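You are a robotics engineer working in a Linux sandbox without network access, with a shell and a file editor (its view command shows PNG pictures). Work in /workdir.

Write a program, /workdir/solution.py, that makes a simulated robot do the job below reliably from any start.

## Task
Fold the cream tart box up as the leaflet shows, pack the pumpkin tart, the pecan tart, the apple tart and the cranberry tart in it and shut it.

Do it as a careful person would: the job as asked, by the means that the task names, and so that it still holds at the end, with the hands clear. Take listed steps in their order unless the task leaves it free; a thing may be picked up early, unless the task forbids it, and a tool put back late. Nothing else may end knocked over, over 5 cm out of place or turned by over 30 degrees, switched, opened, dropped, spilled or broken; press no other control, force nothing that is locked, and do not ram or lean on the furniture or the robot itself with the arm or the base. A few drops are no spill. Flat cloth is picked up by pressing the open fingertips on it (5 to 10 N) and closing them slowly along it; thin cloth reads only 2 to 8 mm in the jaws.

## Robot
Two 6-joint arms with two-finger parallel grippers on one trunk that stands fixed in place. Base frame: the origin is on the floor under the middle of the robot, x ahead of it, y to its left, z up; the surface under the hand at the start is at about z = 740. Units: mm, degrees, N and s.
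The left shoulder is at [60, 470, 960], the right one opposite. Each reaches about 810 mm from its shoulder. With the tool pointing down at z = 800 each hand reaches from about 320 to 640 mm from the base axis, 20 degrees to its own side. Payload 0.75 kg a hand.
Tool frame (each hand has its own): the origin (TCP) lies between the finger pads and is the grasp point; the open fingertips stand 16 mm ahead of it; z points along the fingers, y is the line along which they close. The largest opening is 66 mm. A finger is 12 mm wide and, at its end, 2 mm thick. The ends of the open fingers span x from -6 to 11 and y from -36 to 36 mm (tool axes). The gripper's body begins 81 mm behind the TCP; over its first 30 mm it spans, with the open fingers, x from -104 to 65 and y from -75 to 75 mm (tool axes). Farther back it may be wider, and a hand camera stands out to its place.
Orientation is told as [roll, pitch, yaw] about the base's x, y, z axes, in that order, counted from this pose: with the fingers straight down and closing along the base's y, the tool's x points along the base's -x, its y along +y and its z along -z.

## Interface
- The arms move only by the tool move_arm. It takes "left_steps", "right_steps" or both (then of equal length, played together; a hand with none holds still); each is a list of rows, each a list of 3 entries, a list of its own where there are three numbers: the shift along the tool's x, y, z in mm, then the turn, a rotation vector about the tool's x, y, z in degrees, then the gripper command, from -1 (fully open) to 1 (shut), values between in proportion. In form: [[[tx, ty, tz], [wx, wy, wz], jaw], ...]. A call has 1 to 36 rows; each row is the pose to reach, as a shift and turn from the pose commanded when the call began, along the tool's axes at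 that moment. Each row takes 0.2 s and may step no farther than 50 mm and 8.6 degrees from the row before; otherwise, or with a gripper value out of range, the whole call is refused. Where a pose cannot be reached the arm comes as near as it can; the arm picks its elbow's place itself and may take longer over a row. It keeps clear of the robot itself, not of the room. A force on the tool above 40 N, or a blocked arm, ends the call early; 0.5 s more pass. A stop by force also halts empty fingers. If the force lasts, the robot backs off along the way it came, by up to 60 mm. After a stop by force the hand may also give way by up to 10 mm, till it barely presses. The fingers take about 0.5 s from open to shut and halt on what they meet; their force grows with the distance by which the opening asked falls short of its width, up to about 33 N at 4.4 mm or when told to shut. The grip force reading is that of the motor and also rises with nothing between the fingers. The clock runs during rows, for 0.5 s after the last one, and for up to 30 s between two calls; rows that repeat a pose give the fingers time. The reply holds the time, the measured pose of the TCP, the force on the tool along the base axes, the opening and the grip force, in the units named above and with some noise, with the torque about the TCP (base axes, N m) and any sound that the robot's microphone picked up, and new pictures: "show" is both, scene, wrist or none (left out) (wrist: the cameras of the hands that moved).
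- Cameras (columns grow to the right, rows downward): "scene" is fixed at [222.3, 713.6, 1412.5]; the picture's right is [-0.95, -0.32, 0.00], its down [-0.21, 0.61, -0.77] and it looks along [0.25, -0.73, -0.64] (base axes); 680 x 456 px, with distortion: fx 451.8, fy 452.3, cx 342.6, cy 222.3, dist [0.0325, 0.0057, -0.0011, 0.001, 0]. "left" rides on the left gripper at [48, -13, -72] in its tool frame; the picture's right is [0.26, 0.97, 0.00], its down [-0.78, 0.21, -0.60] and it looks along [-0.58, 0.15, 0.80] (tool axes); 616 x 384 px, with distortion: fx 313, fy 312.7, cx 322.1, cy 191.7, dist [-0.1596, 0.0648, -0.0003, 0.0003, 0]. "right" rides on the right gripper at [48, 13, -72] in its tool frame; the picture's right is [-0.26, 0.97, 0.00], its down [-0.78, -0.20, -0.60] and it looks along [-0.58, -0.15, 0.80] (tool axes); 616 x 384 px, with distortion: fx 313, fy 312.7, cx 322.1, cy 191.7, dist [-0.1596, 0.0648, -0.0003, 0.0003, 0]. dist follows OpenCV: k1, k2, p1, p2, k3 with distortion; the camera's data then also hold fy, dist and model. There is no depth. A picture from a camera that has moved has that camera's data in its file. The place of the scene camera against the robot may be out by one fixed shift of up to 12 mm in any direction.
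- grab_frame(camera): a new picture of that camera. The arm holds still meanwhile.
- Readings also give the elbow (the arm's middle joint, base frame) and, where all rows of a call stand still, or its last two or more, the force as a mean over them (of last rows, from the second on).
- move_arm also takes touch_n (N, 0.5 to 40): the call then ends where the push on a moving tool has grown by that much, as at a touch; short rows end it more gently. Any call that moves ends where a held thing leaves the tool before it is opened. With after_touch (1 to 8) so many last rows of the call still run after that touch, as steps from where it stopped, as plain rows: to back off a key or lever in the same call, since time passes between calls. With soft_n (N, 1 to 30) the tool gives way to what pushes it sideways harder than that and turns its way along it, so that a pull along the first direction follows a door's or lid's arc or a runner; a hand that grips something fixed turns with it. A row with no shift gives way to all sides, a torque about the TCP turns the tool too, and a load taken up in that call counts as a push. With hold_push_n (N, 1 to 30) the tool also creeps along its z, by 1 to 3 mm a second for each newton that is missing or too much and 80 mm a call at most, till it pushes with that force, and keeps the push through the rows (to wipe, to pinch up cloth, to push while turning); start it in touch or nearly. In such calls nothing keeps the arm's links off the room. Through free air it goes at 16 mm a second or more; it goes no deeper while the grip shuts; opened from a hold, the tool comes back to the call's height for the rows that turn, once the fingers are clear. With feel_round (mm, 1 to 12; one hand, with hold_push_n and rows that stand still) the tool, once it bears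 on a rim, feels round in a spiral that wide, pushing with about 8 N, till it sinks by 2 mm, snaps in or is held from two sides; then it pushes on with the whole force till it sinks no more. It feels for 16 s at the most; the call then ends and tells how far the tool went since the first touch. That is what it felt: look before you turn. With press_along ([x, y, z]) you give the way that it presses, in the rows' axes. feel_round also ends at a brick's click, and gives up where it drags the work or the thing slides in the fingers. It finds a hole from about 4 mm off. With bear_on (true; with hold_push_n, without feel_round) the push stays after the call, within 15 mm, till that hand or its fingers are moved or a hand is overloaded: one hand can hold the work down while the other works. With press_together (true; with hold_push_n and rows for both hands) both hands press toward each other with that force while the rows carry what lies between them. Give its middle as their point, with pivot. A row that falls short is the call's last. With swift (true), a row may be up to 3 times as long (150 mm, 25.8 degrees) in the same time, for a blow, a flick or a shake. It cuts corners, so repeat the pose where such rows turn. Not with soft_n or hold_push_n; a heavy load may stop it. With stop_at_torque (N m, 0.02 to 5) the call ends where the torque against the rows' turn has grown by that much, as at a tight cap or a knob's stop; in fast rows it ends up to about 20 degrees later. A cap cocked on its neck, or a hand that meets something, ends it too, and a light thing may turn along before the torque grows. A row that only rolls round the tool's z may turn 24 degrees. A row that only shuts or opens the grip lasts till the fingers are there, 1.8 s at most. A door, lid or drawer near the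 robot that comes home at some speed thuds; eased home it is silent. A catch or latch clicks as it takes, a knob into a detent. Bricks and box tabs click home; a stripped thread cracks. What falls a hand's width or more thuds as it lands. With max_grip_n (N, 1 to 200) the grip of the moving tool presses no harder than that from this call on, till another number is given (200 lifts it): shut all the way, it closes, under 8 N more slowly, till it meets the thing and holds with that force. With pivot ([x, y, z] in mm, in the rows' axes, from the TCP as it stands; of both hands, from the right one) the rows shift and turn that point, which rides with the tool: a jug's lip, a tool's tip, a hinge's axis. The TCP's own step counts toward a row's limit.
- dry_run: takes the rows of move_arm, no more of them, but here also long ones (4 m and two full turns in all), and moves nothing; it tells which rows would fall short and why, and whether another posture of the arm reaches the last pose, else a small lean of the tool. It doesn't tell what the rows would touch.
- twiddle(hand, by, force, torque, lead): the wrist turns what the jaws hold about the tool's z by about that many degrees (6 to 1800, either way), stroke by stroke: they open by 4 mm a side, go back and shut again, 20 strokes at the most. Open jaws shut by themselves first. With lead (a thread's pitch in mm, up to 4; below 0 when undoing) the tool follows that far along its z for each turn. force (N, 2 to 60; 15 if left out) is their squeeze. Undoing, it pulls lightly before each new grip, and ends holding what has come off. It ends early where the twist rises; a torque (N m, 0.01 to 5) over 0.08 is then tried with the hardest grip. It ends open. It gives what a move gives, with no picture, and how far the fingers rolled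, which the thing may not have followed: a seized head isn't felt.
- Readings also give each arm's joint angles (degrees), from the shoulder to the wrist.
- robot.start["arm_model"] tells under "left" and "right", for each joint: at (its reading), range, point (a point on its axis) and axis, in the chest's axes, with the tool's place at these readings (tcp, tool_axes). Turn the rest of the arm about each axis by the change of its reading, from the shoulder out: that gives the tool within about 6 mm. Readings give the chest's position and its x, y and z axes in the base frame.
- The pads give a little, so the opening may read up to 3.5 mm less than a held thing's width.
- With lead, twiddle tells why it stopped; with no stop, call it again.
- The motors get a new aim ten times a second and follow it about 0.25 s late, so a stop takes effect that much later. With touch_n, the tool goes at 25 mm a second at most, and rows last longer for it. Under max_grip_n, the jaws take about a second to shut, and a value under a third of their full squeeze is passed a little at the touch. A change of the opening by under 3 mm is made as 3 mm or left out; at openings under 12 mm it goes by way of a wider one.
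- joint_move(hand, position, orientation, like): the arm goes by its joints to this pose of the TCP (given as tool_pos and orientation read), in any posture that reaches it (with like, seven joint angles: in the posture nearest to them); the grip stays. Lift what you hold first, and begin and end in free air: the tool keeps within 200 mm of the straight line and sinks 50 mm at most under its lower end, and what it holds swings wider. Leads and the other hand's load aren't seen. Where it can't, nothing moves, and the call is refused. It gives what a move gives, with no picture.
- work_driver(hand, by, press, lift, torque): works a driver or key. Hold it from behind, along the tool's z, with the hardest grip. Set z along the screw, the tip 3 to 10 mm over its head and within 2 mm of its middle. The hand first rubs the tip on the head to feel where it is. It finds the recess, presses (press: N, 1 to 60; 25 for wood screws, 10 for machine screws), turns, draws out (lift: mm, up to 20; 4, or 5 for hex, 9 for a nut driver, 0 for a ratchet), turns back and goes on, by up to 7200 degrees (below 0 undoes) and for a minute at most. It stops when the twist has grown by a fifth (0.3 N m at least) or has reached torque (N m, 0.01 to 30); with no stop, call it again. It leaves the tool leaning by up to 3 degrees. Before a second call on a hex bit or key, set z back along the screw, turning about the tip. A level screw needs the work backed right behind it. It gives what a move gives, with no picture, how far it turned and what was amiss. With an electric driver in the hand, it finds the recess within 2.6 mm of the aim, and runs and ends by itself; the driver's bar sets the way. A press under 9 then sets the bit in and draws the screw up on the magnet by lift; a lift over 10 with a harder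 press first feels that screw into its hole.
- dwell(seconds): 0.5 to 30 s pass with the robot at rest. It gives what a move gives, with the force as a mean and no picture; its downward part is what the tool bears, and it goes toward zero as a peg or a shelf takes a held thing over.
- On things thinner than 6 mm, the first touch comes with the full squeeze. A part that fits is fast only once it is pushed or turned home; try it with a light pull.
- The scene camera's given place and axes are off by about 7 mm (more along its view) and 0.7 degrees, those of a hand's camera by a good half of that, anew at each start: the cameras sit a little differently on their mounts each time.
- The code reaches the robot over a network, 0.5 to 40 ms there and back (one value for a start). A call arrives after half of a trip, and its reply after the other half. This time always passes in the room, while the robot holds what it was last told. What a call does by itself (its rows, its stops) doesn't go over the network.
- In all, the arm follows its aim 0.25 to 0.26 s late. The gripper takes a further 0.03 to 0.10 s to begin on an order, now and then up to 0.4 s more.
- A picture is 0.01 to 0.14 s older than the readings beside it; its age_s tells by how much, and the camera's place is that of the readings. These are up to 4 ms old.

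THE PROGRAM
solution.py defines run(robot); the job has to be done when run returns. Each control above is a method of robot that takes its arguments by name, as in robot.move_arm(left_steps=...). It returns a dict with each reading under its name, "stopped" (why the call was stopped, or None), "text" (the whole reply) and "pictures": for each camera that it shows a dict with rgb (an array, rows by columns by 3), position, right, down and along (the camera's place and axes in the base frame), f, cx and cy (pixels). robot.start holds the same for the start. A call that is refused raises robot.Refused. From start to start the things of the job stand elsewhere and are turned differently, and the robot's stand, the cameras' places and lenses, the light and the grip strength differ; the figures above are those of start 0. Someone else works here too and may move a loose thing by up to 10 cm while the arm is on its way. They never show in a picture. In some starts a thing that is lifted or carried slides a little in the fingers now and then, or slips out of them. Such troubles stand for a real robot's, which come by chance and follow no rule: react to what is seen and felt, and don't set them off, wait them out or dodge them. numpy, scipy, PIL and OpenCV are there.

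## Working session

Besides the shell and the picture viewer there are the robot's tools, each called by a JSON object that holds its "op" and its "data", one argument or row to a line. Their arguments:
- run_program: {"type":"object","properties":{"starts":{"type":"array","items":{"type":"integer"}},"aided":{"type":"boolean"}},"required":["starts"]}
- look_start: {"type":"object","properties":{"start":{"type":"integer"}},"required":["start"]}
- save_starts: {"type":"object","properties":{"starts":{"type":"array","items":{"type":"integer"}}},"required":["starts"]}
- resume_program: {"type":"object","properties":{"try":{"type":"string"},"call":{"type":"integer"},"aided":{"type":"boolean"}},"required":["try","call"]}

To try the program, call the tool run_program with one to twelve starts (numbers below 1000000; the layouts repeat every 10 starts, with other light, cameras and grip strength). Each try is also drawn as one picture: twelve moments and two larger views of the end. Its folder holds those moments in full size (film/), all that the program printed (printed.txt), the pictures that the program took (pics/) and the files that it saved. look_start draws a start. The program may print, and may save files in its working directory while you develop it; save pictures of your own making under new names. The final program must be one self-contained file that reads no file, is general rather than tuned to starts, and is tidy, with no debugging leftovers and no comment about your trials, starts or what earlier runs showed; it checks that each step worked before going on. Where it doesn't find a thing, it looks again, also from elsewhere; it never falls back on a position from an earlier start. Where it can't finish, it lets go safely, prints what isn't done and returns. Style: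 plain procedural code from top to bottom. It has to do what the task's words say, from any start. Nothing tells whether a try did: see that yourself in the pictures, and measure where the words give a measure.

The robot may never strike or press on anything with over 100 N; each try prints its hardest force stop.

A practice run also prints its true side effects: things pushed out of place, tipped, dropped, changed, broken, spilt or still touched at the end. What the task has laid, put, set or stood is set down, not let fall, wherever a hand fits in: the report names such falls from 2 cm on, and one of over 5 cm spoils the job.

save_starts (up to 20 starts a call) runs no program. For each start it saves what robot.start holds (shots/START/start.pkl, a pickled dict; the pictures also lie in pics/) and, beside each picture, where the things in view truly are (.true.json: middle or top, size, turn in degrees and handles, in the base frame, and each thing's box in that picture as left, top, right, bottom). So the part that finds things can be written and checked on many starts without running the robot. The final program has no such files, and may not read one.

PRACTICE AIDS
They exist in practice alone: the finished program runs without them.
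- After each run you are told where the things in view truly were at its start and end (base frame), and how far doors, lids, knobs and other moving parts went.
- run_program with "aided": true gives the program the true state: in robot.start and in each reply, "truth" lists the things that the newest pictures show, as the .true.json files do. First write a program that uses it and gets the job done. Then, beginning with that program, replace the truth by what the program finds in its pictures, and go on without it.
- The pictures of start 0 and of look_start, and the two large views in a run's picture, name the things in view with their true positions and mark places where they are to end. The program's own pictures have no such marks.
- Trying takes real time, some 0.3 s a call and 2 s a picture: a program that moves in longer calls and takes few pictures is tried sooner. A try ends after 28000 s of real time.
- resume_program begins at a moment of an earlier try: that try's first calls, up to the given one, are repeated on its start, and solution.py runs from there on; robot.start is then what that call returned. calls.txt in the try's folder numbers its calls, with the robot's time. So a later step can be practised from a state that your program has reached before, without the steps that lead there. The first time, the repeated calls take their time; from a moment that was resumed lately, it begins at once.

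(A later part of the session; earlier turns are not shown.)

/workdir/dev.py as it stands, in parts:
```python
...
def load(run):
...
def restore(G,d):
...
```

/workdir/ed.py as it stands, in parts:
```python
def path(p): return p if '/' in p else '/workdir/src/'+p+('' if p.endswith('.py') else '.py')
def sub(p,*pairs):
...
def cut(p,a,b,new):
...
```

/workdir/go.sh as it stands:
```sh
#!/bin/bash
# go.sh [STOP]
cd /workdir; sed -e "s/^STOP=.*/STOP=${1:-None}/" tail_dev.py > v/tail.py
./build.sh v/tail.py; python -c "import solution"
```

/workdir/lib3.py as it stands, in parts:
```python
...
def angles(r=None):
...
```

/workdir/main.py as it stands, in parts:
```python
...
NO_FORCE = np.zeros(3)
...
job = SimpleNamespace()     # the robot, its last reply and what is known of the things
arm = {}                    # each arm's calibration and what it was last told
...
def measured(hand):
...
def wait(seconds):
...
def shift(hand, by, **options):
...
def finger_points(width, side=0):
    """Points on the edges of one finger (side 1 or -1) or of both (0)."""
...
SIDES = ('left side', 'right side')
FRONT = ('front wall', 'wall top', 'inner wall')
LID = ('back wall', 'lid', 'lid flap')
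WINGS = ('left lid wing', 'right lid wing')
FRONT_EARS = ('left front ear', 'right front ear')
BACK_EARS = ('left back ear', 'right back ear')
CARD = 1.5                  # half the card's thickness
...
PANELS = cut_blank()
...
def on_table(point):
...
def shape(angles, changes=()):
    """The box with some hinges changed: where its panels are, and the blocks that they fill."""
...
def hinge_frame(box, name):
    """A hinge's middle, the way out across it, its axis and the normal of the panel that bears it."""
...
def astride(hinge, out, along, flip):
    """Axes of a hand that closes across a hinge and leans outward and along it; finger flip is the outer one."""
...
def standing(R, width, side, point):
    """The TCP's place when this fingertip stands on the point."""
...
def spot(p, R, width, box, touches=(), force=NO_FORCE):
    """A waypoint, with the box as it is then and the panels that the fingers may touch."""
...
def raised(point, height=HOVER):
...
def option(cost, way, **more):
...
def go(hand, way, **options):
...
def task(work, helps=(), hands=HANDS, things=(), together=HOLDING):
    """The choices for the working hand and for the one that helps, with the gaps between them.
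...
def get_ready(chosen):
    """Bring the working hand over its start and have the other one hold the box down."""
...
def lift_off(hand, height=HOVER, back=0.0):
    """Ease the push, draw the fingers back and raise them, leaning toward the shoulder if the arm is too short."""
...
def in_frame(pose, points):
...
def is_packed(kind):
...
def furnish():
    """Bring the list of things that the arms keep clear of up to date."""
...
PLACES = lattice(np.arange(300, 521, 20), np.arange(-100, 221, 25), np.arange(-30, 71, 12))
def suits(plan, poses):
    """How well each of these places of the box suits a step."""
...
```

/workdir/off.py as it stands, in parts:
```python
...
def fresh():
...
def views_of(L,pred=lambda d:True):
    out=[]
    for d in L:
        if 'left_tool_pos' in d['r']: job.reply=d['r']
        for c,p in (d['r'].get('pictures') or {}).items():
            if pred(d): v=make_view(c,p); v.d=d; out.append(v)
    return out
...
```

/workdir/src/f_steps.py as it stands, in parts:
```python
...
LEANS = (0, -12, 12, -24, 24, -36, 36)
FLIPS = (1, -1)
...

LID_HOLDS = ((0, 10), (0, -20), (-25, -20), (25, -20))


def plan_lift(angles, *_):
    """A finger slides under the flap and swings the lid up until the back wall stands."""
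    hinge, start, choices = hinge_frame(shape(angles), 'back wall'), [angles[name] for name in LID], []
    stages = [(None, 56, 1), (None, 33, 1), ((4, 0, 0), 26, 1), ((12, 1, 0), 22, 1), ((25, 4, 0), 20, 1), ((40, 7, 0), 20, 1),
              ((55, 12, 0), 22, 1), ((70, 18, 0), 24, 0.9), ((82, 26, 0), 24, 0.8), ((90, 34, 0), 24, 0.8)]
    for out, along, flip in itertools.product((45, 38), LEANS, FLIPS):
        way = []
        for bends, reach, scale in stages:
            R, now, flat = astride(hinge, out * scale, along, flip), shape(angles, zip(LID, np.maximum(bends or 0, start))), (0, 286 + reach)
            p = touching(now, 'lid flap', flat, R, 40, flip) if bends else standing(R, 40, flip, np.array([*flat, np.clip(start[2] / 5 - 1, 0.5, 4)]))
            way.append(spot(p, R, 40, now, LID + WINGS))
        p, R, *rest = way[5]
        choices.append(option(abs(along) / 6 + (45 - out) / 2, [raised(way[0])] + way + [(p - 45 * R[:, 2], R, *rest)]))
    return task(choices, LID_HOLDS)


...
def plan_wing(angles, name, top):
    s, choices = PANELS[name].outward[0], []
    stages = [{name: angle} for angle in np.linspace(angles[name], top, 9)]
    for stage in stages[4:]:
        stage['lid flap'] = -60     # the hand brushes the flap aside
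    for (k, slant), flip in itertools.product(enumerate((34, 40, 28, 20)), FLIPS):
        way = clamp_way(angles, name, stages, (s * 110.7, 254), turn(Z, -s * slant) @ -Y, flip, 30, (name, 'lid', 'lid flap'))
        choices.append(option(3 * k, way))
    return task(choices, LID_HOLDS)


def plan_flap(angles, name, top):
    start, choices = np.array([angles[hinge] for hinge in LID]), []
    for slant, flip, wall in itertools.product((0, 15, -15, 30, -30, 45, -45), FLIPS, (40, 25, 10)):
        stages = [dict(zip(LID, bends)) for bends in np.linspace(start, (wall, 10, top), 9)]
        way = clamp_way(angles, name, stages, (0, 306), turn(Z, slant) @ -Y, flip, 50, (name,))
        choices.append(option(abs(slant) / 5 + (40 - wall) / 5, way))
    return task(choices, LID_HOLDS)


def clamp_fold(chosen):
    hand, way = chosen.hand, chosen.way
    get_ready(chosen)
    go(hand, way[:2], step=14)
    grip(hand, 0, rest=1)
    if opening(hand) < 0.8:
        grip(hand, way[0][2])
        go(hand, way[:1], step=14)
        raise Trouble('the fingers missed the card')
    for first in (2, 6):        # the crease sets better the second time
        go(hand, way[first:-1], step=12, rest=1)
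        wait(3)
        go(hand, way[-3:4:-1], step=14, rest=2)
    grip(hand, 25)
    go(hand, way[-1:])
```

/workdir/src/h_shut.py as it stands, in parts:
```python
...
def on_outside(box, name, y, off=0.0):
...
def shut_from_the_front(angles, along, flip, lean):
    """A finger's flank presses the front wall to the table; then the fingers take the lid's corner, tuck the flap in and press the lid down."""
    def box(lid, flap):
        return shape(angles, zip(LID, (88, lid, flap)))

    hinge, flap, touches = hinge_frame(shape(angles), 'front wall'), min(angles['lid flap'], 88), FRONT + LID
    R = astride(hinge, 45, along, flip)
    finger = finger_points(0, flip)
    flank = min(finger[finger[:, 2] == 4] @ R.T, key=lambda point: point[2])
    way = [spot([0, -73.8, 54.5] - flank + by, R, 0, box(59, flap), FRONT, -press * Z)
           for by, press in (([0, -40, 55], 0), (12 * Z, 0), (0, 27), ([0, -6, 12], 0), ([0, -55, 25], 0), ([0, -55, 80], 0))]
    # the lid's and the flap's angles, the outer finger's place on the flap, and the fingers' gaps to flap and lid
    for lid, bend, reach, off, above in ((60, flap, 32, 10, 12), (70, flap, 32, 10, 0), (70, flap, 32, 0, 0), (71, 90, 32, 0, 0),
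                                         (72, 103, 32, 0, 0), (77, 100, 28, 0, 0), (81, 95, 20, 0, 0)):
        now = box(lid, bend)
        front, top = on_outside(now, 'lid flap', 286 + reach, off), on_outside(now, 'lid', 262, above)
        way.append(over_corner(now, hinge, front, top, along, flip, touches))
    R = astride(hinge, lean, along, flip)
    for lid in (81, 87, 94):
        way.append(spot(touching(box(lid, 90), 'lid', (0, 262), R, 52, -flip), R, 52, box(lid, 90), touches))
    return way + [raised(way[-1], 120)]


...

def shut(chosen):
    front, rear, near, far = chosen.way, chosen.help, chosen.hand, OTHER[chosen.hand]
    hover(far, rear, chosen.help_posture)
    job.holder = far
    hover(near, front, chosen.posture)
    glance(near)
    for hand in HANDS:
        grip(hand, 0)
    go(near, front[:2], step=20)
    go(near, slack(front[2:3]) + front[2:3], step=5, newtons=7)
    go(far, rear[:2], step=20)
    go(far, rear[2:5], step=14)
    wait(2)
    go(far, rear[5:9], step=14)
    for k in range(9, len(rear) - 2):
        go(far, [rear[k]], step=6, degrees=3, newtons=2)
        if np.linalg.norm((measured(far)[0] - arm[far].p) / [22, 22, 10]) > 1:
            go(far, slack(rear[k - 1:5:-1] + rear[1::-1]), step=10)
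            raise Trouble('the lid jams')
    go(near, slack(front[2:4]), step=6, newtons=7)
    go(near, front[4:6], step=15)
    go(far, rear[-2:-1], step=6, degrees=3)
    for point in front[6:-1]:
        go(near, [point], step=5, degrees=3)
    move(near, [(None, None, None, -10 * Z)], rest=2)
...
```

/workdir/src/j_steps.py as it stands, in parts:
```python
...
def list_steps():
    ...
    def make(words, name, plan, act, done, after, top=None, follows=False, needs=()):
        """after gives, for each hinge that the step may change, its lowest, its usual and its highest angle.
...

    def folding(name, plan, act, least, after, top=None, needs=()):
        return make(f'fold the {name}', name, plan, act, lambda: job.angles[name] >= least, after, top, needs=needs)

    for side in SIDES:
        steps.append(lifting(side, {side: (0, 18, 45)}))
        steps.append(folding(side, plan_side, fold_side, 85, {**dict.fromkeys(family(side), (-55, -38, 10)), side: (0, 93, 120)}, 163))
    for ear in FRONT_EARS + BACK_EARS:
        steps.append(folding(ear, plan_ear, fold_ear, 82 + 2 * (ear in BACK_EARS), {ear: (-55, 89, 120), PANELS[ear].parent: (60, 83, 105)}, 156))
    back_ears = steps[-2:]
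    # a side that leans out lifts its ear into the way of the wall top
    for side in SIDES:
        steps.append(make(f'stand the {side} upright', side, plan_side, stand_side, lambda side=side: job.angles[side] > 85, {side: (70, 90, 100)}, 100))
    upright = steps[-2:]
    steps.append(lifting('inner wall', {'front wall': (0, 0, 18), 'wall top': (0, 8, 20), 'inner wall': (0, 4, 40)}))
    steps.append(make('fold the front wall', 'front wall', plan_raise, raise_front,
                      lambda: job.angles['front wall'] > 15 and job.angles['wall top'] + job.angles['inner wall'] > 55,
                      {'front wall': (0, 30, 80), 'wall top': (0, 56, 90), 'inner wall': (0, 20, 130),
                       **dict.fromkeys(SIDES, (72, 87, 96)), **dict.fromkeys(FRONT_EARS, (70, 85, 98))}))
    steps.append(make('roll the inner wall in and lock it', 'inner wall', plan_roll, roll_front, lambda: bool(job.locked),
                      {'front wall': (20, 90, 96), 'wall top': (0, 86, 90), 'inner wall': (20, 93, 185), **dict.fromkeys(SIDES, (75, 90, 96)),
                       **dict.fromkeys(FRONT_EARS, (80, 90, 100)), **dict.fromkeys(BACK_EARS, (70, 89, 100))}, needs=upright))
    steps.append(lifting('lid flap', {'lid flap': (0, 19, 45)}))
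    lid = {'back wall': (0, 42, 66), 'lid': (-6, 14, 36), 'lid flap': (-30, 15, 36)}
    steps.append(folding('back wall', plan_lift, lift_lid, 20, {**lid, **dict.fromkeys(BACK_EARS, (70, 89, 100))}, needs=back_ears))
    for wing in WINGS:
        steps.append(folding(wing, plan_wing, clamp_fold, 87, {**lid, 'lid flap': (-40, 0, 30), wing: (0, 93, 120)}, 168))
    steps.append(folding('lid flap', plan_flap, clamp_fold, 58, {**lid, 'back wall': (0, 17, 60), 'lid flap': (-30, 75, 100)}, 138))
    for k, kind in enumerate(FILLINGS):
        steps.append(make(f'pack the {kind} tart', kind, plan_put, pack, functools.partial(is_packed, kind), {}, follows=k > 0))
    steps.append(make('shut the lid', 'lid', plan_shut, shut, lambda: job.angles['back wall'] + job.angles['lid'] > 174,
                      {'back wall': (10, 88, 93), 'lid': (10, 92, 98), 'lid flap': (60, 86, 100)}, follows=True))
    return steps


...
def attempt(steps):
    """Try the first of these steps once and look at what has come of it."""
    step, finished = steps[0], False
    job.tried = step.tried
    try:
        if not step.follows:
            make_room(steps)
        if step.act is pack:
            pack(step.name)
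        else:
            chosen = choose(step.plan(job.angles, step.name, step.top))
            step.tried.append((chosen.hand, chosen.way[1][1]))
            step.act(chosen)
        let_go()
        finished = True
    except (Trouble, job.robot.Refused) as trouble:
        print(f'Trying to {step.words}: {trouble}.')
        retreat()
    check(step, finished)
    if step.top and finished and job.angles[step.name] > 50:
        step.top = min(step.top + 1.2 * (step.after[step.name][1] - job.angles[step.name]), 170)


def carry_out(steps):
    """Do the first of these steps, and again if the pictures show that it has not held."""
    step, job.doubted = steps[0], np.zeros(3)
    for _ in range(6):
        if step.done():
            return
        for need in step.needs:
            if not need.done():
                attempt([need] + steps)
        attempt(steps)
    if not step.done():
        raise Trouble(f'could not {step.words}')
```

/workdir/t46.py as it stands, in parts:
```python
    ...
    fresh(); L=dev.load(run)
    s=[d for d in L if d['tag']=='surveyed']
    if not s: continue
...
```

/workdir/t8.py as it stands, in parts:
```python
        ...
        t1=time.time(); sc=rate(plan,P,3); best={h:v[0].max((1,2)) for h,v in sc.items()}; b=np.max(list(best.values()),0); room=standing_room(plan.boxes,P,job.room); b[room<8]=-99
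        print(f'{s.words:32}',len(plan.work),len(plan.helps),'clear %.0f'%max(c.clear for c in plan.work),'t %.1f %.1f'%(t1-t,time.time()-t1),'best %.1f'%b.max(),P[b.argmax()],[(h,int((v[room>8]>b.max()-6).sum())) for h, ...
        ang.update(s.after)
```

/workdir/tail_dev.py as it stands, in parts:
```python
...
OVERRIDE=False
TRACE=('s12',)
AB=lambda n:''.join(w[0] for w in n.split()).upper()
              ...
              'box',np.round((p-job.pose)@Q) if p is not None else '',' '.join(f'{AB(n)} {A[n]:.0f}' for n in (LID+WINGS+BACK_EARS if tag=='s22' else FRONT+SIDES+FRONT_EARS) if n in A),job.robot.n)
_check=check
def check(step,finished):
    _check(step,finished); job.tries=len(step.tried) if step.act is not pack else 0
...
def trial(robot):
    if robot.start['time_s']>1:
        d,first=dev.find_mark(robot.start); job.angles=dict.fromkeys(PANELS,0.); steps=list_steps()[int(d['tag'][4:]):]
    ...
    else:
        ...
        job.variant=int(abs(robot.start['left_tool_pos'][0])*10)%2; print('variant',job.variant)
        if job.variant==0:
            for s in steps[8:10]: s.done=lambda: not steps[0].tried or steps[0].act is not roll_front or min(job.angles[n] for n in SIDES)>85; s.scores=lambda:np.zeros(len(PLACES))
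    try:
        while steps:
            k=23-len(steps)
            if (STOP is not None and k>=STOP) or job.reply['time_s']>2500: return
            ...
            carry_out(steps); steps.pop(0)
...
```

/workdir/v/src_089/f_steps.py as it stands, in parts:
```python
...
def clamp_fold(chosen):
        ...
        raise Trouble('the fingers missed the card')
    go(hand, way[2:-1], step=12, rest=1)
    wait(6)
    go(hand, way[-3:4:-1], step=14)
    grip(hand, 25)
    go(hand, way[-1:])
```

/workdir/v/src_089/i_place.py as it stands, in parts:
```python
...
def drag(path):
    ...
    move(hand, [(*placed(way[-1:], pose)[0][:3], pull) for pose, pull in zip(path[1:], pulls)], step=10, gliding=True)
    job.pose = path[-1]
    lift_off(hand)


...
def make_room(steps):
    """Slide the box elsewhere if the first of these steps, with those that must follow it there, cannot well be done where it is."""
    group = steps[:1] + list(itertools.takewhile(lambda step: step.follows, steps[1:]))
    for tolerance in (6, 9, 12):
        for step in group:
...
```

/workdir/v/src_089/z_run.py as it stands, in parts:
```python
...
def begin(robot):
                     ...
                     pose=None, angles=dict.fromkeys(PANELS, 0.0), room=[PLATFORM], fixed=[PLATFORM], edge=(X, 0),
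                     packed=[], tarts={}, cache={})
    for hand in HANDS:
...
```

```bash
cd /workdir && cp -r src v/src_090 && cat > v/e1.py <<'E'
import sys; sys.path.insert(0,'/workdir')
from ed import sub,cut
sub('src/f_steps.py',"""    stages = [{name: angle} for angle in np.linspace(angles[name], top, 9)]
""","""    # the wing is let go well past upright, so that it springs back by itself and stays a little inward
    stages = [{name: angle} for angle in np.interp(range(9), (0, 4, 8), (angles[name], 108, top))]
""")
sub('src/f_steps.py',"""    start, choices = np.array([angles[hinge] for hinge in LID]), []
    for slant, flip, wall in itertools.product((0, 15, -15, 30, -30, 45, -45), FLIPS, (40, 25, 10)):
        stages = [dict(zip(LID, bends)) for bends in np.linspace(start, (wall, 10, top), 9)]
""","""    start, choices = np.array([angles[hinge] for hinge in LID]), []
    lid = 10 - max(0, angles['lid'] - 16)       # a lid that has taken a crease too early is bent back meanwhile
    for slant, flip, wall in itertools.product((0, 15, -15, 30, -30, 45, -45), FLIPS, (40, 25, 10)):
        stages = [dict(zip(LID, bends)) for bends in np.linspace(start, (wall, lid, top), 9)]
""")
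sub('src/f_steps.py',"""    for first in (2, 6):        # the crease sets better the second time
        go(hand, way[first:-1], step=12, rest=1)
        wait(3)
        go(hand, way[-3:4:-1], step=14, rest=2)
""","""    go(hand, way[2:-1], step=12, rest=1)
    wait(5)
    go(hand, way[-3:4:-1], step=14, rest=2)
""")
sub('src/h_shut.py',"""def shut(chosen):""","""def held_up(hand, height):
    \"\"\"Whether the hand has stayed well off its aim, or this much above it.\"\"\"
    off = measured(hand)[0] - arm[hand].p
    return np.linalg.norm(off[:2]) > 22 or off[2] > height


def shut(chosen):""")
sub('src/h_shut.py',"""        if np.linalg.norm((measured(far)[0] - arm[far].p) / [22, 22, 10]) > 1:""","""        if held_up(far, 10 if k < len(rear) - 4 else 4.5):""")
open('src/h_shut.py','a').write('''

def plan_press(angles, *_):
    hinge, now, choices = hinge_frame(shape(angles), 'front wall'), shape(angles, zip(LID, (89, 93))), []
    for out, along, flip in itertools.product((0, 15, -15, 30), LEANS, FLIPS):
        R = astride(hinge, out, along, flip)
        down = spot(standing(R, 0, 0, on_outside(now, 'lid', 262)), R, 0, shape(angles), PANELS)
        choices.append(option(abs(out) / 6 + abs(along) / 6, [raised(down, 130), down]))
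    return task(choices)


def press(chosen):
    """Press the front of the lid down with the shut fingers and hold it there."""
    hand, (p, R, *_) = chosen.hand, chosen.way[-1]
    get_ready(chosen)
    go(hand, [(p + 45 * Z, R, 0, NO_FORCE)], step=20)
    go(hand, [(p, R, 0, NO_FORCE), (p, R, 0, -8 * Z)], step=5, rest=1)
    wait(15)
    go(hand, [(p + 20 * Z, R, 0, NO_FORCE)], step=3)
    lift_off(hand, 130)
''')
sub('src/j_steps.py',"""    def folding(name, plan, act, least, after, top=None, needs=()):
        return make(f'fold the {name}', name, plan, act, lambda: job.angles[name] >= least, after, top, needs=needs)
""","""    def folding(name, plan, act, least, after, top=None, needs=()):
        return make(f'fold the {name}', name, plan, act, lambda: job.angles[name] >= least, after, top, needs=needs)

    def shutness():
        return job.angles['back wall'] + job.angles['lid']
""")
sub('src/j_steps.py',"""    back_ears = steps[-2:]
""","")
sub('src/j_steps.py',"""    steps.append(folding('back wall', plan_lift, lift_lid, 20, {**lid, **dict.fromkeys(BACK_EARS, (70, 89, 100))}, needs=back_ears))
    for wing in WINGS:
        steps.append(folding(wing, plan_wing, clamp_fold, 87, {**lid, 'lid flap': (-40, 0, 30), wing: (0, 93, 120)}, 168))
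    steps.append(folding('lid flap', plan_flap, clamp_fold, 58, {**lid, 'back wall': (0, 17, 60), 'lid flap': (-30, 75, 100)}, 138))
""","""    needs = [folding(ear, plan_ear, fold_ear, 84, {ear: (50, 90, 120)}, 125) for ear in BACK_EARS]
    steps.append(folding('back wall', plan_lift, lift_lid, 20, {**lid, **dict.fromkeys(BACK_EARS, (70, 89, 100))}, needs=needs))
    for wing in WINGS:
        steps.append(folding(wing, plan_wing, clamp_fold, 90, {**lid, 'lid flap': (-40, 0, 30), wing: (0, 93, 120)}, 168))
    steps.append(folding('lid flap', plan_flap, clamp_fold, 58, {**lid, 'back wall': (0, 17, 60), 'lid flap': (-30, 75, 100)}, 138))
""")
sub('src/j_steps.py',"""    steps.append(make('shut the lid', 'lid', plan_shut, shut, lambda: job.angles['back wall'] + job.angles['lid'] > 174,
                      {'back wall': (10, 88, 93), 'lid': (10, 92, 98), 'lid flap': (60, 86, 100)}, follows=True))
""","""    lid = {'back wall': (0, 22, 66), 'lid': (-6, 18, 60), 'lid flap': (-30, 68, 100)}
    needs = [folding(wing, plan_wing, clamp_fold, 87, {**lid, wing: (30, 93, 120)}, 168) for wing in WINGS]
    needs.append(make('set the lid and its flap right', 'lid flap', plan_flap, clamp_fold,
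                      lambda: job.angles['lid flap'] > 50 and job.angles['lid'] < 26, lid, 138))
    steps.append(make('shut the lid', 'lid', plan_shut, shut, lambda: shutness() > 168,
                      {'back wall': (10, 88, 93), 'lid': (10, 92, 98), 'lid flap': (60, 86, 100), **dict.fromkeys(WINGS, (50, 92, 110))},
                      follows=True, needs=needs))
    steps.append(make('press the lid home', 'lid', plan_press, press, lambda: shutness() > 179 - 3 * len(pressing.tried),
                      {'back wall': (80, 88, 93), 'lid': (75, 92, 98)}, follows=True))
    pressing = steps[-1]
""")
sub('src/j_steps.py',"""        if not step.follows:
            make_room(steps)""","""        if not step.follows or step.words not in job.suited:
            make_room(steps)""")
sub('src/j_steps.py',"""        for need in step.needs:
            if not need.done():
                attempt([need] + steps)
""","""        for k, need in enumerate(step.needs):
            if not need.done():
                attempt(step.needs[k:] + steps)
""")
sub('src/i_place.py',"""    for tolerance in (6, 9, 12):""","""    job.suited = [step.words for step in group]
    for tolerance in (6, 9, 12):""")
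sub('src/z_run.py',"""packed=[], tarts={}, cache={})""","""suited=[], tarts={}, cache={})""")
E
python v/e1.py; grep -n "job.packed" src/*.py; cat ed.py; sed -n '/^def look(/,/^def glance/p' src/d_find.py
```

```text
src/c_see.py:150:    fine &= in_sight(view, camera, points, job.packed)
src/g_pack.py:130:    job.packed = [block(np.eye(3), job.tarts[kind], (-27, -27, -10), (27, 27, 12)) for kind in job.tarts if is_packed(kind)]
def path(p): return p if '/' in p else '/workdir/src/'+p+('' if p.endswith('.py') else '.py')
def sub(p,*pairs):
    p=path(p); s=open(p).read()
    if isinstance(pairs[0],str): pairs=[pairs]
    for a,b in pairs:
        assert s.count(a)==1,(p,a,s.count(a)); s=s.replace(a,b)
    open(p,'w').write(s)
def cut(p,a,b,new):
    p=path(p); s=open(p).read(); i=s.index(a); j=s.index(b,i+1) if b else len(s); open(p,'w').write(s[:i]+new+s[j:])
def look(ranges=None, wide=False):
    """Look at the box from as many sides as it takes to know its place and the hinges named in ranges."""
    ranges, views = ranges or {}, []
    moving = [name for name in HINGES if set(lineage(name)) & set(ranges)] or ['floor']
    places = folded(job.angles)
    middle = np.mean([places[name][1] + places[name][0] @ PANELS[name].outline.mean(0) for name in moving], 0)
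    targets = [on_table(middle * t) for t in (0.3, 0.8)]
    for view in telling_views(HANDS, targets, (330,) if wide else (250, 310), box_spread(ranges, 5), 30):
        views.append(view)
        if len(views) < 2:
            continue
        x, unsure = fit_box(views, ranges, wide)
        found, expected = sum(agreement(v, x) for v in views)
        shown = (found >= 0.45 * expected - 2).all() and unsure[ANGLES].max() < 10 and np.abs(x - state())[ANGLES].max() < 25
        part = found.sum() / (expected.sum() + 1)
        if found.sum() > 80 and part > (0.65 if len(views) < 5 else 0.52) and (shown or len(views) > 3) and unsure[:2].max() < 1:
            adopt(x)
            return views
        wide = wide or part < 0.5
        if len(views) == 5:
            break
    raise Trouble('the box is not where or as it should be')


def glance(hand, earlier=()):
```

```bash
cd /workdir && cat > v/e1.py <<'E'
import sys; sys.path.insert(0,'/workdir')
from ed import sub,cut
sub('src/z_run.py',"""suited=[], tarts={}, cache={})""","""suited=[], packed=[], tarts={}, cache={})""")
sub('src/h_shut.py',"R, 0, shape(angles), PANELS)","R, 0, now, PANELS)")
sub('src/j_steps.py',"lambda: shutness() > 179 - 3 * len(pressing.tried),","lambda: shutness() > max(179 - 3 * len(pressing.tried), 173),")
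sub('/workdir/tail_dev.py',"TRACE=('s12',)","TRACE=()")
sub('/workdir/tail_dev.py',"""        if job.variant==0:
            for s in steps[8:10]: s.done=lambda: not steps[0].tried or steps[0].act is not roll_front or min(job.angles[n] for n in SIDES)>85; s.scores=lambda:np.zeros(len(PLACES))
""","""        last=steps[-1]; d0=last.done; last.done=lambda: bool(last.tried) and d0()
""")
sub('/workdir/tail_dev.py',"k=23-len(steps)","k=24-len(steps)")
sub('/workdir/tail_dev.py',"_check=check\n","""_held=held_up
def held_up(hand,height):
    r=_held(hand,height); print('      held up',np.round(measured(hand)[0]-arm[hand].p),r)
    if height<5:
        job.low=getattr(job,'low',0)+1
        if job.variant==1 and job.low==2: print('      FAKE JAM'); return True
    return r
_attempt=attempt
def attempt(steps):
    print('  >',steps[0].words,'top',steps[0].top); _attempt(steps)
_check=check
""")
E
python v/e1.py && ./go.sh && cat t16.py | head -20 && grep -n "^def fit_box" -A45 src/d_find.py | head -80
```

```text
from t8 import *
snap(0); steps=list_steps()
for k in map(int,sys.argv[1:]):
    s=steps[k]; t=time.time(); p=s.nominal(); sc=s.scores(); print(s.words,len(p.work),len(p.helps),'clear',max(c.clear for c in p.work),'best',sc.max(),PLACES[sc.argmax()],'n within 6:',(sc>sc.max()-6).sum(),'t %.1f'%(time.time()-t))
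    c=min(p.work,key=lambda c:c.cost)
    if k in (9,10):
        for P,R,w,f,box,_ in c.way: print('   ',[(P+R@fingertip(w,s))[1:] for s in (1,-1)],round(w),f[1:])
330:def fit_box(views, ranges, wide=False):
331-    """The state that suits the views, with the hinges named in ranges sought between their limits."""
332-    prior, spread = state(), box_spread(ranges, 15)
333-    beam, todo = [place_box(views, prior, ranges, wide)], [name for name in HINGES if name in ranges]
334-    prior[POSE] = beam[0][POSE]
335-    for view in views:
336-        view.slip = np.zeros(6)
337-    while todo:
338-        name, tries = todo.pop(0), []
339-        count, within = (4, np.inf) if name == 'front wall' else (2, 8)      # the front wall shows few edges of its own
340-        k, values = ANGLES.start + HINGES.index(name), np.arange(ranges[name][0], ranges[name][1] + 1, 3.0)
341-        if name == 'wall top':
342-            continue
343-        for x in beam:
344-            trial = np.tile(x, (len(values), 1))
345-            trial[:, k] = values
346-            if name == 'inner wall':
347-                trial[:, k - 1] = np.clip(values * 0.5 + 0.5 * (prior[k - 1] - prior[k]), -10, 90)
348-                trial[:, k] -= trial[:, k - 1]
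349-            score = np.array([merit(views, t, todo, 3) for t in trial])
350-            for _ in range(count):
351-                i = score.argmax()
352-                t, _ = refine(views, trial[i], prior, spread, (4, 3), todo)
353-                tries.append((merit(views, t, todo) - ((t[k] - prior[k]) / spread[k]) ** 2 / 2, t))
354-                score[max(i - 2, 0):i + 3] = -np.inf
355-        tries.sort(key=lambda found: -found[0])
356-        beam = [t for m, t in tries[:count] if m == tries[0][0] or (m > tries[0][0] - within and np.abs(t - tries[0][1]).max() > 4)]
357-    return refine(views, beam[0], prior, spread, (3, 2))
358-
359-
360-def look(ranges=None, wide=False):
361-    """Look at the box from as many sides as it takes to know its place and the hinges named in ranges."""
362-    ranges, views = ranges or {}, []
363-    moving = [name for name in HINGES if set(lineage(name)) & set(ranges)] or ['floor']
364-    places = folded(job.angles)
365-    middle = np.mean([places[name][1] + places[name][0] @ PANELS[name].outline.mean(0) for name in moving], 0)
366-    targets = [on_table(middle * t) for t in (0.3, 0.8)]
367-    for view in telling_views(HANDS, targets, (330,) if wide else (250, 310), box_spread(ranges, 5), 30):
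368-        views.append(view)
369-        if len(views) < 2:
370-            continue
371-        x, unsure = fit_box(views, ranges, wide)
372-        found, expected = sum(agreement(v, x) for v in views)
373-        shown = (found >= 0.45 * expected - 2).all() and unsure[ANGLES].max() < 10 and np.abs(x - state())[ANGLES].max() < 25
374-        part = found.sum() / (expected.sum() + 1)
375-        if found.sum() > 80 and part > (0.65 if len(views) < 5 else 0.52) and (shown or len(views) > 3) and unsure[:2].max() < 1:
```

```bash
cd /workdir && cat > t48.py <<'E'
from off import *
fresh(); L=dev.load(glob.glob('runs/090_start61*')[0]); dev.restore(vars(M),[d for d in L if d['tag']=='surveyed'][0])
dev.restore(vars(M),[d for d in L if d['tag']=='step22'][0]); job.suited=[]; job.tried=[]
job.reply=[d for d in L if 'left_tool_pos' in d['r']][0]['r']
A0=dict(job.angles); print({k:round(v) for k,v in A0.items()},job.pose)
def t(label,plan,name,top,**ch):
    A={**A0,**{k.replace('_',' '):v for k,v in ch.items()}}; t0=time.time()
    try:
        p=plan(A,name,top); sc=suits(p,PLACES); print(label,len(p.work),len(p.helps),'clear',max(c.clear for c in p.work),'best %.1f'%sc.max(),PLACES[sc.argmax()],'here %.1f'%suits(p,job.pose[None])[0],'within6',(sc>sc.max()-6).sum(),'t %.1f'%(time.time()-t0))
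    except Trouble as e: print(label,e)
t('wing normal',plan_wing,'left lid wing',168,back_wall=42,lid=14,lid_flap=15,left_lid_wing=0,right_lid_wing=0)
t('wing mend',plan_wing,'left lid wing',168,back_wall=20,lid=35,lid_flap=70,left_lid_wing=80)
t('wing mend R',plan_wing,'right lid wing',168,back_wall=20,lid=35,lid_flap=70,right_lid_wing=80)
t('wing mend',plan_wing,'left lid wing',168,back_wall=17,lid=44,lid_flap=86,left_lid_wing=75)
t('flap mend',plan_flap,'lid flap',138,back_wall=18,lid=44,lid_flap=86)
t('flap mend',plan_flap,'lid flap',138,back_wall=22,lid=32,lid_flap=68)
t('ear',plan_ear,'left back ear',125,back_wall=0,lid=0,lid_flap=18,left_lid_wing=0,right_lid_wing=0,left_back_ear=83)
t('press',plan_press,'lid',None,back_wall=88,lid=88,lid_flap=88)
t('press',plan_press,'lid',None)
E
python t48.py
```

```text
{'front wall': 90, 'wall top': 86, 'inner wall': 93, 'back wall': 24, 'lid': 7, 'lid flap': 72, 'left side': 90, 'left front ear': 90, 'left back ear': 90, 'left lid wing': 95, 'right side': 90, 'right front ear': 90, 'right back ear': 89, 'right lid wing': 86} [379.7 -49.6  -6. ]
wing normal 7 276 clear 18.0 best 8.2 [380. -75.  18.] here 1.0 within6 333 t 1.6
wing mend 7 278 clear 18.0 best 8.2 [ 360. -100.    6.] here 8.2 within6 444 t 1.7
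wing mend R 7 277 clear 18.0 best 8.2 [360. -75.  30.] here 7.8 within6 329 t 1.6
wing mend 7 276 clear 18.0 best 8.2 [ 360. -100.    6.] here 8.2 within6 457 t 1.7
flap mend 18 277 clear 13.617968144115952 best -1.2 [380.  25. -18.] here -85.4 within6 187 t 1.7
flap mend 18 278 clear 13.617968144115911 best 6.8 [360. -50. -18.] here 6.8 within6 336 t 2.3
ear 68 270 clear 18.0 best 17.1 [ 440. -100.   -6.] here 13.7 within6 224 t 4.2
press 56 0 clear 18.0 best 18.0 [ 440. -100.   -6.] here 18.0 within6 677 t 0.8
press 56 0 clear 18.0 best 18.0 [ 440. -100.   -6.] here 18.0 within6 677 t 0.8
```

```bash
cd /workdir && cat > v/e1.py <<'E'
import sys; sys.path.insert(0,'/workdir')
from ed import sub,cut
sub('src/f_steps.py',"""LID_HOLDS = ((0, 10), (0, -20), (-25, -20), (25, -20))
""","""def on_front_wall(box, along, flip, by=0, press=0):
    \"\"\"A waypoint at which a shut finger's flank bears on the top of the front wall.\"\"\"
    R, finger = astride(hinge_frame(box, 'front wall'), 45, along, flip), finger_points(0, flip)
    flank = min(finger[finger[:, 2] == 4] @ R.T, key=lambda point: point[2])
    return spot([0, -73.8, 54.5] - flank + by, R, 0, box, FRONT, -press * Z)


def lid_holds(angles):
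    \"\"\"While the lid is worked on, the box is held by its floor, unless there are tarts on it.\"\"\"
    if not job.packed:
        return (0, 10), (0, -20), (-25, -20), (25, -20)
    downs = [(along, on_front_wall(shape(angles), along, flip)) for along, flip in itertools.product(LEANS, FLIPS)]
    return [option(abs(along) / 6, [raised(down), down]) for along, down in downs]
""")
s=open('src/f_steps.py').read().replace('task(choices, LID_HOLDS)','task(choices, lid_holds(angles))'); open('src/f_steps.py','w').write(s)
cut('src/h_shut.py',"    R = astride(hinge, 45, along, flip)\n","           for by, press in","    way = [on_front_wall(box(59, flap), along, flip, by, press)\n")
E
python v/e1.py && ./go.sh && sed -i 's/^A0=dict(job.angles);/print(len(job.packed)); A0=dict(job.angles);/' t48.py && python t48.py; sed -n '/^def shut_from_the_front/,/^def plan_shut/p' src/h_shut.py | head -12; sed -n 100,135p src/g_pack.py
```

```text
4
{'front wall': 90, 'wall top': 86, 'inner wall': 93, 'back wall': 24, 'lid': 7, 'lid flap': 72, 'left side': 90, 'left front ear': 90, 'left back ear': 90, 'left lid wing': 95, 'right side': 90, 'right front ear': 90, 'right back ear': 89, 'right lid wing': 86} [379.7 -49.6  -6. ]
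wing normal 7 14 clear 18.0 best 9.0 [420. -50.  42.] here 1.8 within6 385 t 0.8
wing mend 7 14 clear 18.0 best 9.0 [380. -75. -18.] here 9.0 within6 499 t 0.8
wing mend R 7 14 clear 18.0 best 9.0 [380. -50.  42.] here 8.6 within6 310 t 0.7
wing mend 7 14 clear 18.0 best 9.0 [380. -75. -18.] here 9.0 within6 503 t 0.8
flap mend 18 14 clear 13.617968144115952 best 13.6 [380.  75.  -6.] here -85.4 within6 142 t 1.0
flap mend 18 14 clear 13.617968144115911 best 13.6 [380.  50.  -6.] here 8.1 within6 259 t 1.2
ear 68 270 clear 18.0 best 17.1 [ 440. -100.   -6.] here 13.7 within6 224 t 4.3
press 56 0 clear 18.0 best 18.0 [ 440. -100.   -6.] here 18.0 within6 677 t 0.7
press 56 0 clear 18.0 best 18.0 [ 440. -100.   -6.] here 18.0 within6 677 t 0.8
def shut_from_the_front(angles, along, flip, lean):
    """A finger's flank presses the front wall to the table; then the fingers take the lid's corner, tuck the flap in and press the lid down."""
    def box(lid, flap):
        return shape(angles, zip(LID, (88, lid, flap)))

    hinge, flap, touches = hinge_frame(shape(angles), 'front wall'), min(angles['lid flap'], 88), FRONT + LID
    way = [on_front_wall(box(59, flap), along, flip, by, press)
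           for by, press in (([0, -40, 55], 0), (12 * Z, 0), (0, 27), ([0, -6, 12], 0), ([0, -55, 25], 0), ([0, -55, 80], 0))]
    # the lid's and the flap's angles, the outer finger's place on the flap, and the fingers' gaps to flap and lid
    for lid, bend, reach, off, above in ((60, flap, 32, 10, 12), (70, flap, 32, 10, 0), (70, flap, 32, 0, 0), (71, 90, 32, 0, 0),
                                         (72, 103, 32, 0, 0), (77, 100, 28, 0, 0), (81, 95, 20, 0, 0)):
        now = box(lid, bend)
        board = at_height(job.board[:2], 22)
        last = job.tarts.get(kind, board)
        looks = [(last, 260), (board, 340), (on_table(0 * Z), 300), (last, 400)]
        middle, fit = find_tart(views, kind) if views else (None, 0)
        while fit < 0.4:
            if not looks:
                raise Trouble(f'the {kind} tart is not to be seen')
            target, far = looks.pop(0)
            for _ in range(2):
                views.append(view_from_above(nearest_hand(target), target, (far, far + 40), 180 + 100 * len(views)))
            board, fit = search_board(views, job.board)
            if fit > 0.35:
                job.board = board
            middle, fit = find_tart(views, kind)
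        job.tarts[kind] = middle
    furnish()


def tart_blocks(middles):
    return [block(turn(Z, a), middle, (-24, -11, -HALF_TART), (24, 11, HALF_TART)) for middle in middles for a in (0, 45, 90, 135)]


def is_packed(kind):
    return (np.abs(in_frame(job.pose, job.tarts[kind])[:2] - [0, 1.5]) < [45, 40]).all()


def furnish():
    """Bring the list of things that the arms keep clear of up to date."""
    loose = [middle for middle in job.tarts.values() if support(middle[:2]) == 0]
    job.room = job.fixed + [board_block(job.board)] + [block(np.eye(3), middle, (-27, -27, -10), (27, 27, 14)) for middle in loose]
    job.packed = [block(np.eye(3), job.tarts[kind], (-27, -27, -10), (27, 27, 12)) for kind in job.tarts if is_packed(kind)]


def grasp_choices(box, middle, leans, width):
    """Ways to bring the fingers down on both sides of a tart."""
    choices = []
```

```bash
cd /workdir && grep -n "^def on_table\|^def in_frame" -A4 src/*.py | head -20; cat > v/e1.py <<'E'
import sys; sys.path.insert(0,'/workdir')
from ed import sub,cut
sub('src/i_place.py',"""    job.pose = path[-1]
    shift(hand, -2 * Z, rest=1)
""","""    inside = {kind: in_frame(job.pose, middle) for kind, middle in job.tarts.items() if is_packed(kind)}
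    job.pose = path[-1]
    job.tarts.update({kind: on_table(middle) for kind, middle in inside.items()})
    furnish()
    shift(hand, -2 * Z, rest=1)
""")
E
python v/e1.py && ./go.sh
```

```text
src/d_find.py:201:def on_table(point):
src/d_find.py-202-    Q, t = frame(job.pose)
src/d_find.py-203-    return t + Q @ point
src/d_find.py-204-
src/d_find.py-205-
--
src/g_pack.py:27:def in_frame(pose, points):
src/g_pack.py-28-    Q, t = frame(pose)
src/g_pack.py-29-    return (points - t) @ Q
src/g_pack.py-30-
src/g_pack.py-31-
```

{"op": "run_program", "data": {
  "starts": [60,63,81,82,84,85,86,87,88,89,90,93],
  "aided": true
}}

```text
start 60: the program ran to its end; ended at 1808 s after 1076 calls; force stops 0; side effects: none; picture: runs/091_start60/film.png
truly, at the start (base frame, mm): cream tart box middle [425.0, 19.0, 741.0], turned 13.0 degrees; pumpkin tart middle [360.0, -273.0, 762.0], turned -77.0 degrees; cream tart box inside top [424.0, 21.0, 743.0], turned 13.0 degrees; pecan tart middle [379.0, -357.0, 762.0], turned -37.0 degrees; apple tart middle [454.0, -252.0, 762.0], turned 3.0 degrees; cranberry tart middle [472.0, -336.0, 762.0], turned 43.0 degrees; cream tart box left side middle [321.0, -5.0, 741.0], turned to 0.0 degrees (shut 90.0, open 0.0); cream tart box left back ear middle [296.0, 99.0, 741.0], turned to 0.0 degrees (shut 90.0, open 0.0); cream tart box left front ear middle [345.0, -110.0, 741.0], turned to -0.0 degrees (shut 90.0, open 0.0); serving board middle [416.0, -304.0, 746.0], turned -77.0 degrees; cream tart box back wall middle [400.0, 124.0, 741.0], turned to -0.0 degrees (shut 90.0, open 0.0); cream tart box front wall middle [449.0, -85.0, 741.0], turned to -0.0 degrees (shut 90.0, open 0.0); cream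 tart box wall top middle [456.0, -113.0, 741.0], turned to -0.0 degrees (shut 90.0, open 0.0); cream tart box left lid wing middle [282.0, 204.0, 741.0], turned to 0.0 degrees (shut 90.0, open 0.0); cream tart box inner wall middle [463.0, -141.0, 741.0], turned to -0.0 degrees (shut 90.0, open 0.0); cream tart box right side middle [529.0, 44.0, 741.0], turned to -0.0 degrees (shut 90.0, open 0.0)
truly, at the end (base frame, mm): cream tart box middle [372.0, 73.0, 741.0], turned -6.0 degrees; serving board middle [416.0, -304.0, 746.0], turned -77.0 degrees; cream tart box left back ear middle [328.0, 157.0, 767.0], turned to 89.5 degrees (shut 90.0, open 0.0); cream tart box back wall middle [381.0, 155.0, 767.0], turned to 87.7 degrees (shut 90.0, open 0.0); cream tart box lid middle [373.0, 80.0, 789.0], turned to 94.8 degrees (shut 90.0, open 0.0); cream tart box left lid wing middle [297.0, 86.0, 769.0], turned to 93.2 degrees (shut 90.0, open 0.0); cream tart box left side middle [291.0, 82.0, 767.0], turned to 89.8 degrees (shut 90.0, open 0.0); cream tart box right lid wing middle [449.0, 69.0, 769.0], turned to 90.1 degrees (shut 90.0, open 0.0); cream tart box right side middle [453.0, 64.0, 767.0], turned to 91.0 degrees (shut 90.0, open 0.0); cream tart box wall top middle [363.0, -5.0, 792.0], turned to 94.4 degrees (shut 90.0, open 0.0); cream tart box front wall middle [363.0, -8.0, 767.0], turned to 89.5 degrees (shut 90.0, open 0.0); cream tart box inner wall middle [364.0, -1.0, 767.0], turned to 84.8 degrees (shut 90.0, open 0.0)
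truly, parts that move: cream tart box left side turns from 90 (shut) to 0 (open) degrees: 0 at the start, 0 to 158 on the way, 89.8 at the end; cream tart box left back ear turns from 90 (shut) to 0 (open) degrees: 0 at the start, -69 to 157.6 on the way, 89.5 at the end; cream tart box left front ear turns from 90 (shut) to 0 (open) degrees: -0 at the start, -69.1 to 157.9 on the way, 89.6 at the end; cream tart box back wall turns from 90 (shut) to 0 (open) degrees: -0 at the start, -1.7 to 90.6 on the way, 87.7 at the end; cream tart box front wall turns from 90 (shut) to 0 (open) degrees: -0 at the start, -0.1 to 90.5 on the way, 89.5 at the end; cream tart box wall top turns from 90 (shut) to 0 (open) degrees: -0 at the start, -0 to 113.3 on the way, 94.4 at the end; cream tart box left lid wing turns from 90 (shut) to 0 (open) degrees: 0 at the start, -1.3 to 158.3 on the way, 93.2 at the end; cream tart box inner wall turns from 90 (shut) to 0 (open) degrees: -0 at the start, -0 to 110.7 on the way, 84.8 at the end

start 63: the program ran to its end; ended at 1610 s after 995 calls; force stops 0; side effects: none; picture: runs/091_start63/film.png
truly, at the start (base frame, mm): cream tart box middle [424.0, 103.0, 741.0], turned 24.0 degrees; pumpkin tart middle [367.0, -231.0, 762.0], turned -102.0 degrees; cream tart box inside top [423.0, 105.0, 743.0], turned 24.0 degrees; pecan tart middle [349.0, -315.0, 762.0], turned -62.0 degrees; apple tart middle [461.0, -252.0, 762.0], turned -22.0 degrees; cranberry tart middle [442.0, -336.0, 762.0], turned 18.0 degrees; serving board middle [405.0, -283.0, 746.0], turned -102.0 degrees; cream tart box left side middle [326.0, 59.0, 741.0], turned to -0.0 degrees (shut 90.0, open 0.0); cream tart box left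 front ear middle [371.0, -39.0, 741.0], turned to -0.0 degrees (shut 90.0, open 0.0); cream tart box front wall middle [468.0, 5.0, 741.0], turned to -0.0 degrees (shut 90.0, open 0.0); cream tart box wall top middle [480.0, -21.0, 741.0], turned to -0.0 degrees (shut 90.0, open 0.0); cream tart box left back ear middle [282.0, 156.0, 741.0], turned to 0.0 degrees (shut 90.0, open 0.0); cream tart box inner wall middle [492.0, -47.0, 741.0], turned to -0.0 degrees (shut 90.0, open 0.0); cream tart box back wall middle [379.0, 201.0, 741.0], turned to -0.0 degrees (shut 90.0, open 0.0); cream tart box right side middle [521.0, 147.0, 741.0], turned to -0.0 degrees (shut 90.0, open 0.0); cream tart box right front ear middle [566.0, 50.0, 741.0], turned to -0.0 degrees (shut 90.0, open 0.0)
truly, at the end (base frame, mm): cream tart box middle [317.0, -32.0, 741.0], turned 6.0 degrees; cream tart box inside top [317.0, -31.0, 743.0], turned 6.0 degrees; serving board middle [405.0, -283.0, 746.0], turned -102.0 degrees; cream tart box wall top middle [326.0, -110.0, 792.0], turned to 94.7 degrees (shut 90.0, open 0.0); cream tart box front wall middle [326.0, -114.0, 767.0], turned to 89.5 degrees (shut 90.0, open 0.0); cream tart box inner wall middle [325.0, -107.0, 767.0], turned to 84.5 degrees (shut 90.0, open 0.0); cream tart box lid flap middle [325.0, -102.0, 767.0], turned to 85.6 degrees (shut 90.0, open 0.0); cream tart box back wall middle [309.0, 50.0, 767.0], turned to 87.6 degrees (shut 90.0, open 0.0); cream tart box lid middle [317.0, -25.0, 790.0], turned to 94.2 degrees (shut 90.0, open 0.0); cream tart box left side middle [237.0, -41.0, 767.0], turned to 91.3 degrees (shut 90.0, open 0.0); cream tart box left lid wing middle [241.0, -36.0, 770.0],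 turned to 92.5 degrees (shut 90.0, open 0.0); cream tart box right side middle [398.0, -24.0, 767.0], turned to 90.1 degrees (shut 90.0, open 0.0)
truly, parts that move: cream tart box left side turns from 90 (shut) to 0 (open) degrees: -0 at the start, -0 to 157.7 on the way, 91.3 at the end; cream tart box left front ear turns from 90 (shut) to 0 (open) degrees: -0 at the start, -68.1 to 156.4 on the way, 89.6 at the end; cream tart box front wall turns from 90 (shut) to 0 (open) degrees: -0 at the start, -0.1 to 90.5 on the way, 89.5 at the end; cream tart box wall top turns from 90 (shut) to 0 (open) degrees: -0 at the start, -0 to 101.1 on the way, 94.7 at the end; cream tart box left back ear turns from 90 (shut) to 0 (open) degrees: 0 at the start, -68 to 158.2 on the way, 89.5 at the end; cream tart box inner wall turns from 90 (shut) to 0 (open) degrees: -0 at the start, -0 to 110.5 on the way, 84.5 at the end; cream tart box back wall turns from 90 (shut) to 0 (open) degrees: -0 at the start, -1.7 to 90.5 on the way, 87.6 at the end; cream tart box right side turns from 90 (shut) to 0 (open) degrees: -0 at the start, -0 to 159.1 on the way, 90.1 at the end

start 81: the program ran to its end; ended at 1789 s after 1066 calls; force stops 1, the hardest at 40 N; side effects: none; picture: runs/091_start81/film.png
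truly, at the start (base frame, mm): cream tart box middle [472.0, 46.0, 741.0], turned -2.0 degrees; pumpkin tart middle [427.0, -244.0, 762.0], turned -94.0 degrees; cream tart box inside top [472.0, 47.0, 743.0], turned -2.0 degrees; pecan tart middle [422.0, -330.0, 762.0], turned -54.0 degrees; apple tart middle [523.0, -250.0, 762.0], turned -14.0 degrees; cranberry tart middle [517.0, -336.0, 762.0], turned 26.0 degrees; cream tart box left front ear middle [361.0, -58.0, 741.0], turned to -0.0 degrees (shut 90.0, open 0.0); cream tart box left side middle [364.0, 50.0, 741.0], turned to -0.0 degrees (shut 90.0, open 0.0); cream tart box left back ear middle [369.0, 156.0, 741.0], turned to 0.0 degrees (shut 90.0, open 0.0); cream tart box front wall middle [467.0, -62.0, 741.0], turned to -0.0 degrees (shut 90.0, open 0.0); cream tart box wall top middle [466.0, -91.0, 741.0], turned to -0.0 degrees (shut 90.0, open 0.0); cream tart box inner wall middle [465.0, -119.0, 741.0], turned to -0.0 degrees (shut 90.0, open 0.0); cream tart box back wall middle [476.0, 153.0, 741.0], turned to -0.0 degrees (shut 90.0, open 0.0); serving board middle [472.0, -290.0, 746.0], turned -94.0 degrees; cream tart box left lid wing middle [383.0, 262.0, 741.0], turned to 0.0 degrees (shut 90.0, open 0.0); cream tart box right front ear middle [574.0, -66.0, 741.0], turned to -0.0 degrees (shut 90.0, open 0.0)
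truly, at the end (base frame, mm): cream tart box middle [378.0, 28.0, 742.0], turned -6.0 degrees; serving board middle [472.0, -290.0, 746.0], turned -94.0 degrees; cream tart box left back ear middle [333.0, 111.0, 767.0], turned to 90.1 degrees (shut 90.0, open 0.0); cream tart box back wall middle [386.0, 110.0, 767.0], turned to 87.6 degrees (shut 90.0, open 0.0); cream tart box wall top middle [370.0, -51.0, 792.0], turned to 94.9 degrees (shut 90.0, open 0.0); cream tart box front wall middle [370.0, -54.0, 767.0], turned to 89.5 degrees (shut 90.0, open 0.0); cream tart box left front ear middle [318.0, -45.0, 767.0], turned to 89.6 degrees (shut 90.0, open 0.0); cream tart box inner wall middle [370.0, -47.0, 767.0], turned to 84.2 degrees (shut 90.0, open 0.0); cream tart box lid flap middle [371.0, -42.0, 771.0], turned to 87.2 degrees (shut 90.0, open 0.0); cream tart box lid middle [379.0, 35.0, 792.0], turned to 92.5 degrees (shut 90.0, open 0.0); cream tart box left lid wing middle [302.0, 39.0, 773.0], turned to 90.7 degrees (shut 90.0, open 0.0); cream tart box left side middle [297.0, 36.0, 767.0], turned to 89.8 degrees (shut 90.0, open 0.0); cream tart box right side middle [458.0, 19.0, 767.0], turned to 91.4 degrees (shut 90.0, open 0.0)
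truly, parts that move: cream tart box left front ear turns from 90 (shut) to 0 (open) degrees: -0 at the start, -69.9 to 160.7 on the way, 89.6 at the end; cream tart box left side turns from 90 (shut) to 0 (open) degrees: -0 at the start, -0 to 158.2 on the way, 89.8 at the end; cream tart box left back ear turns from 90 (shut) to 0 (open) degrees: 0 at the start, -69.9 to 160.6 on the way, 90.1 at the end; cream tart box front wall turns from 90 (shut) to 0 (open) degrees: -0 at the start, -0.1 to 90.5 on the way, 89.5 at the end; cream tart box wall top turns from 90 (shut) to 0 (open) degrees: -0 at the start, -0 to 113.4 on the way, 94.9 at the end; cream tart box inner wall turns from 90 (shut) to 0 (open) degrees: -0 at the start, -0.1 to 110.7 on the way, 84.2 at the end; cream tart box back wall turns from 90 (shut) to 0 (open) degrees: -0 at the start, -0.3 to 90.5 on the way, 87.6 at the end; cream tart box left lid wing turns from 90 (shut) to 0 (open) degrees: 0 at the start, 0 to 154.5 on the way, 90.7 at the end

start 82: the program ran to its end; ended at 1427 s after 877 calls; force stops 0; side effects: none; picture: runs/091_start82/film.png
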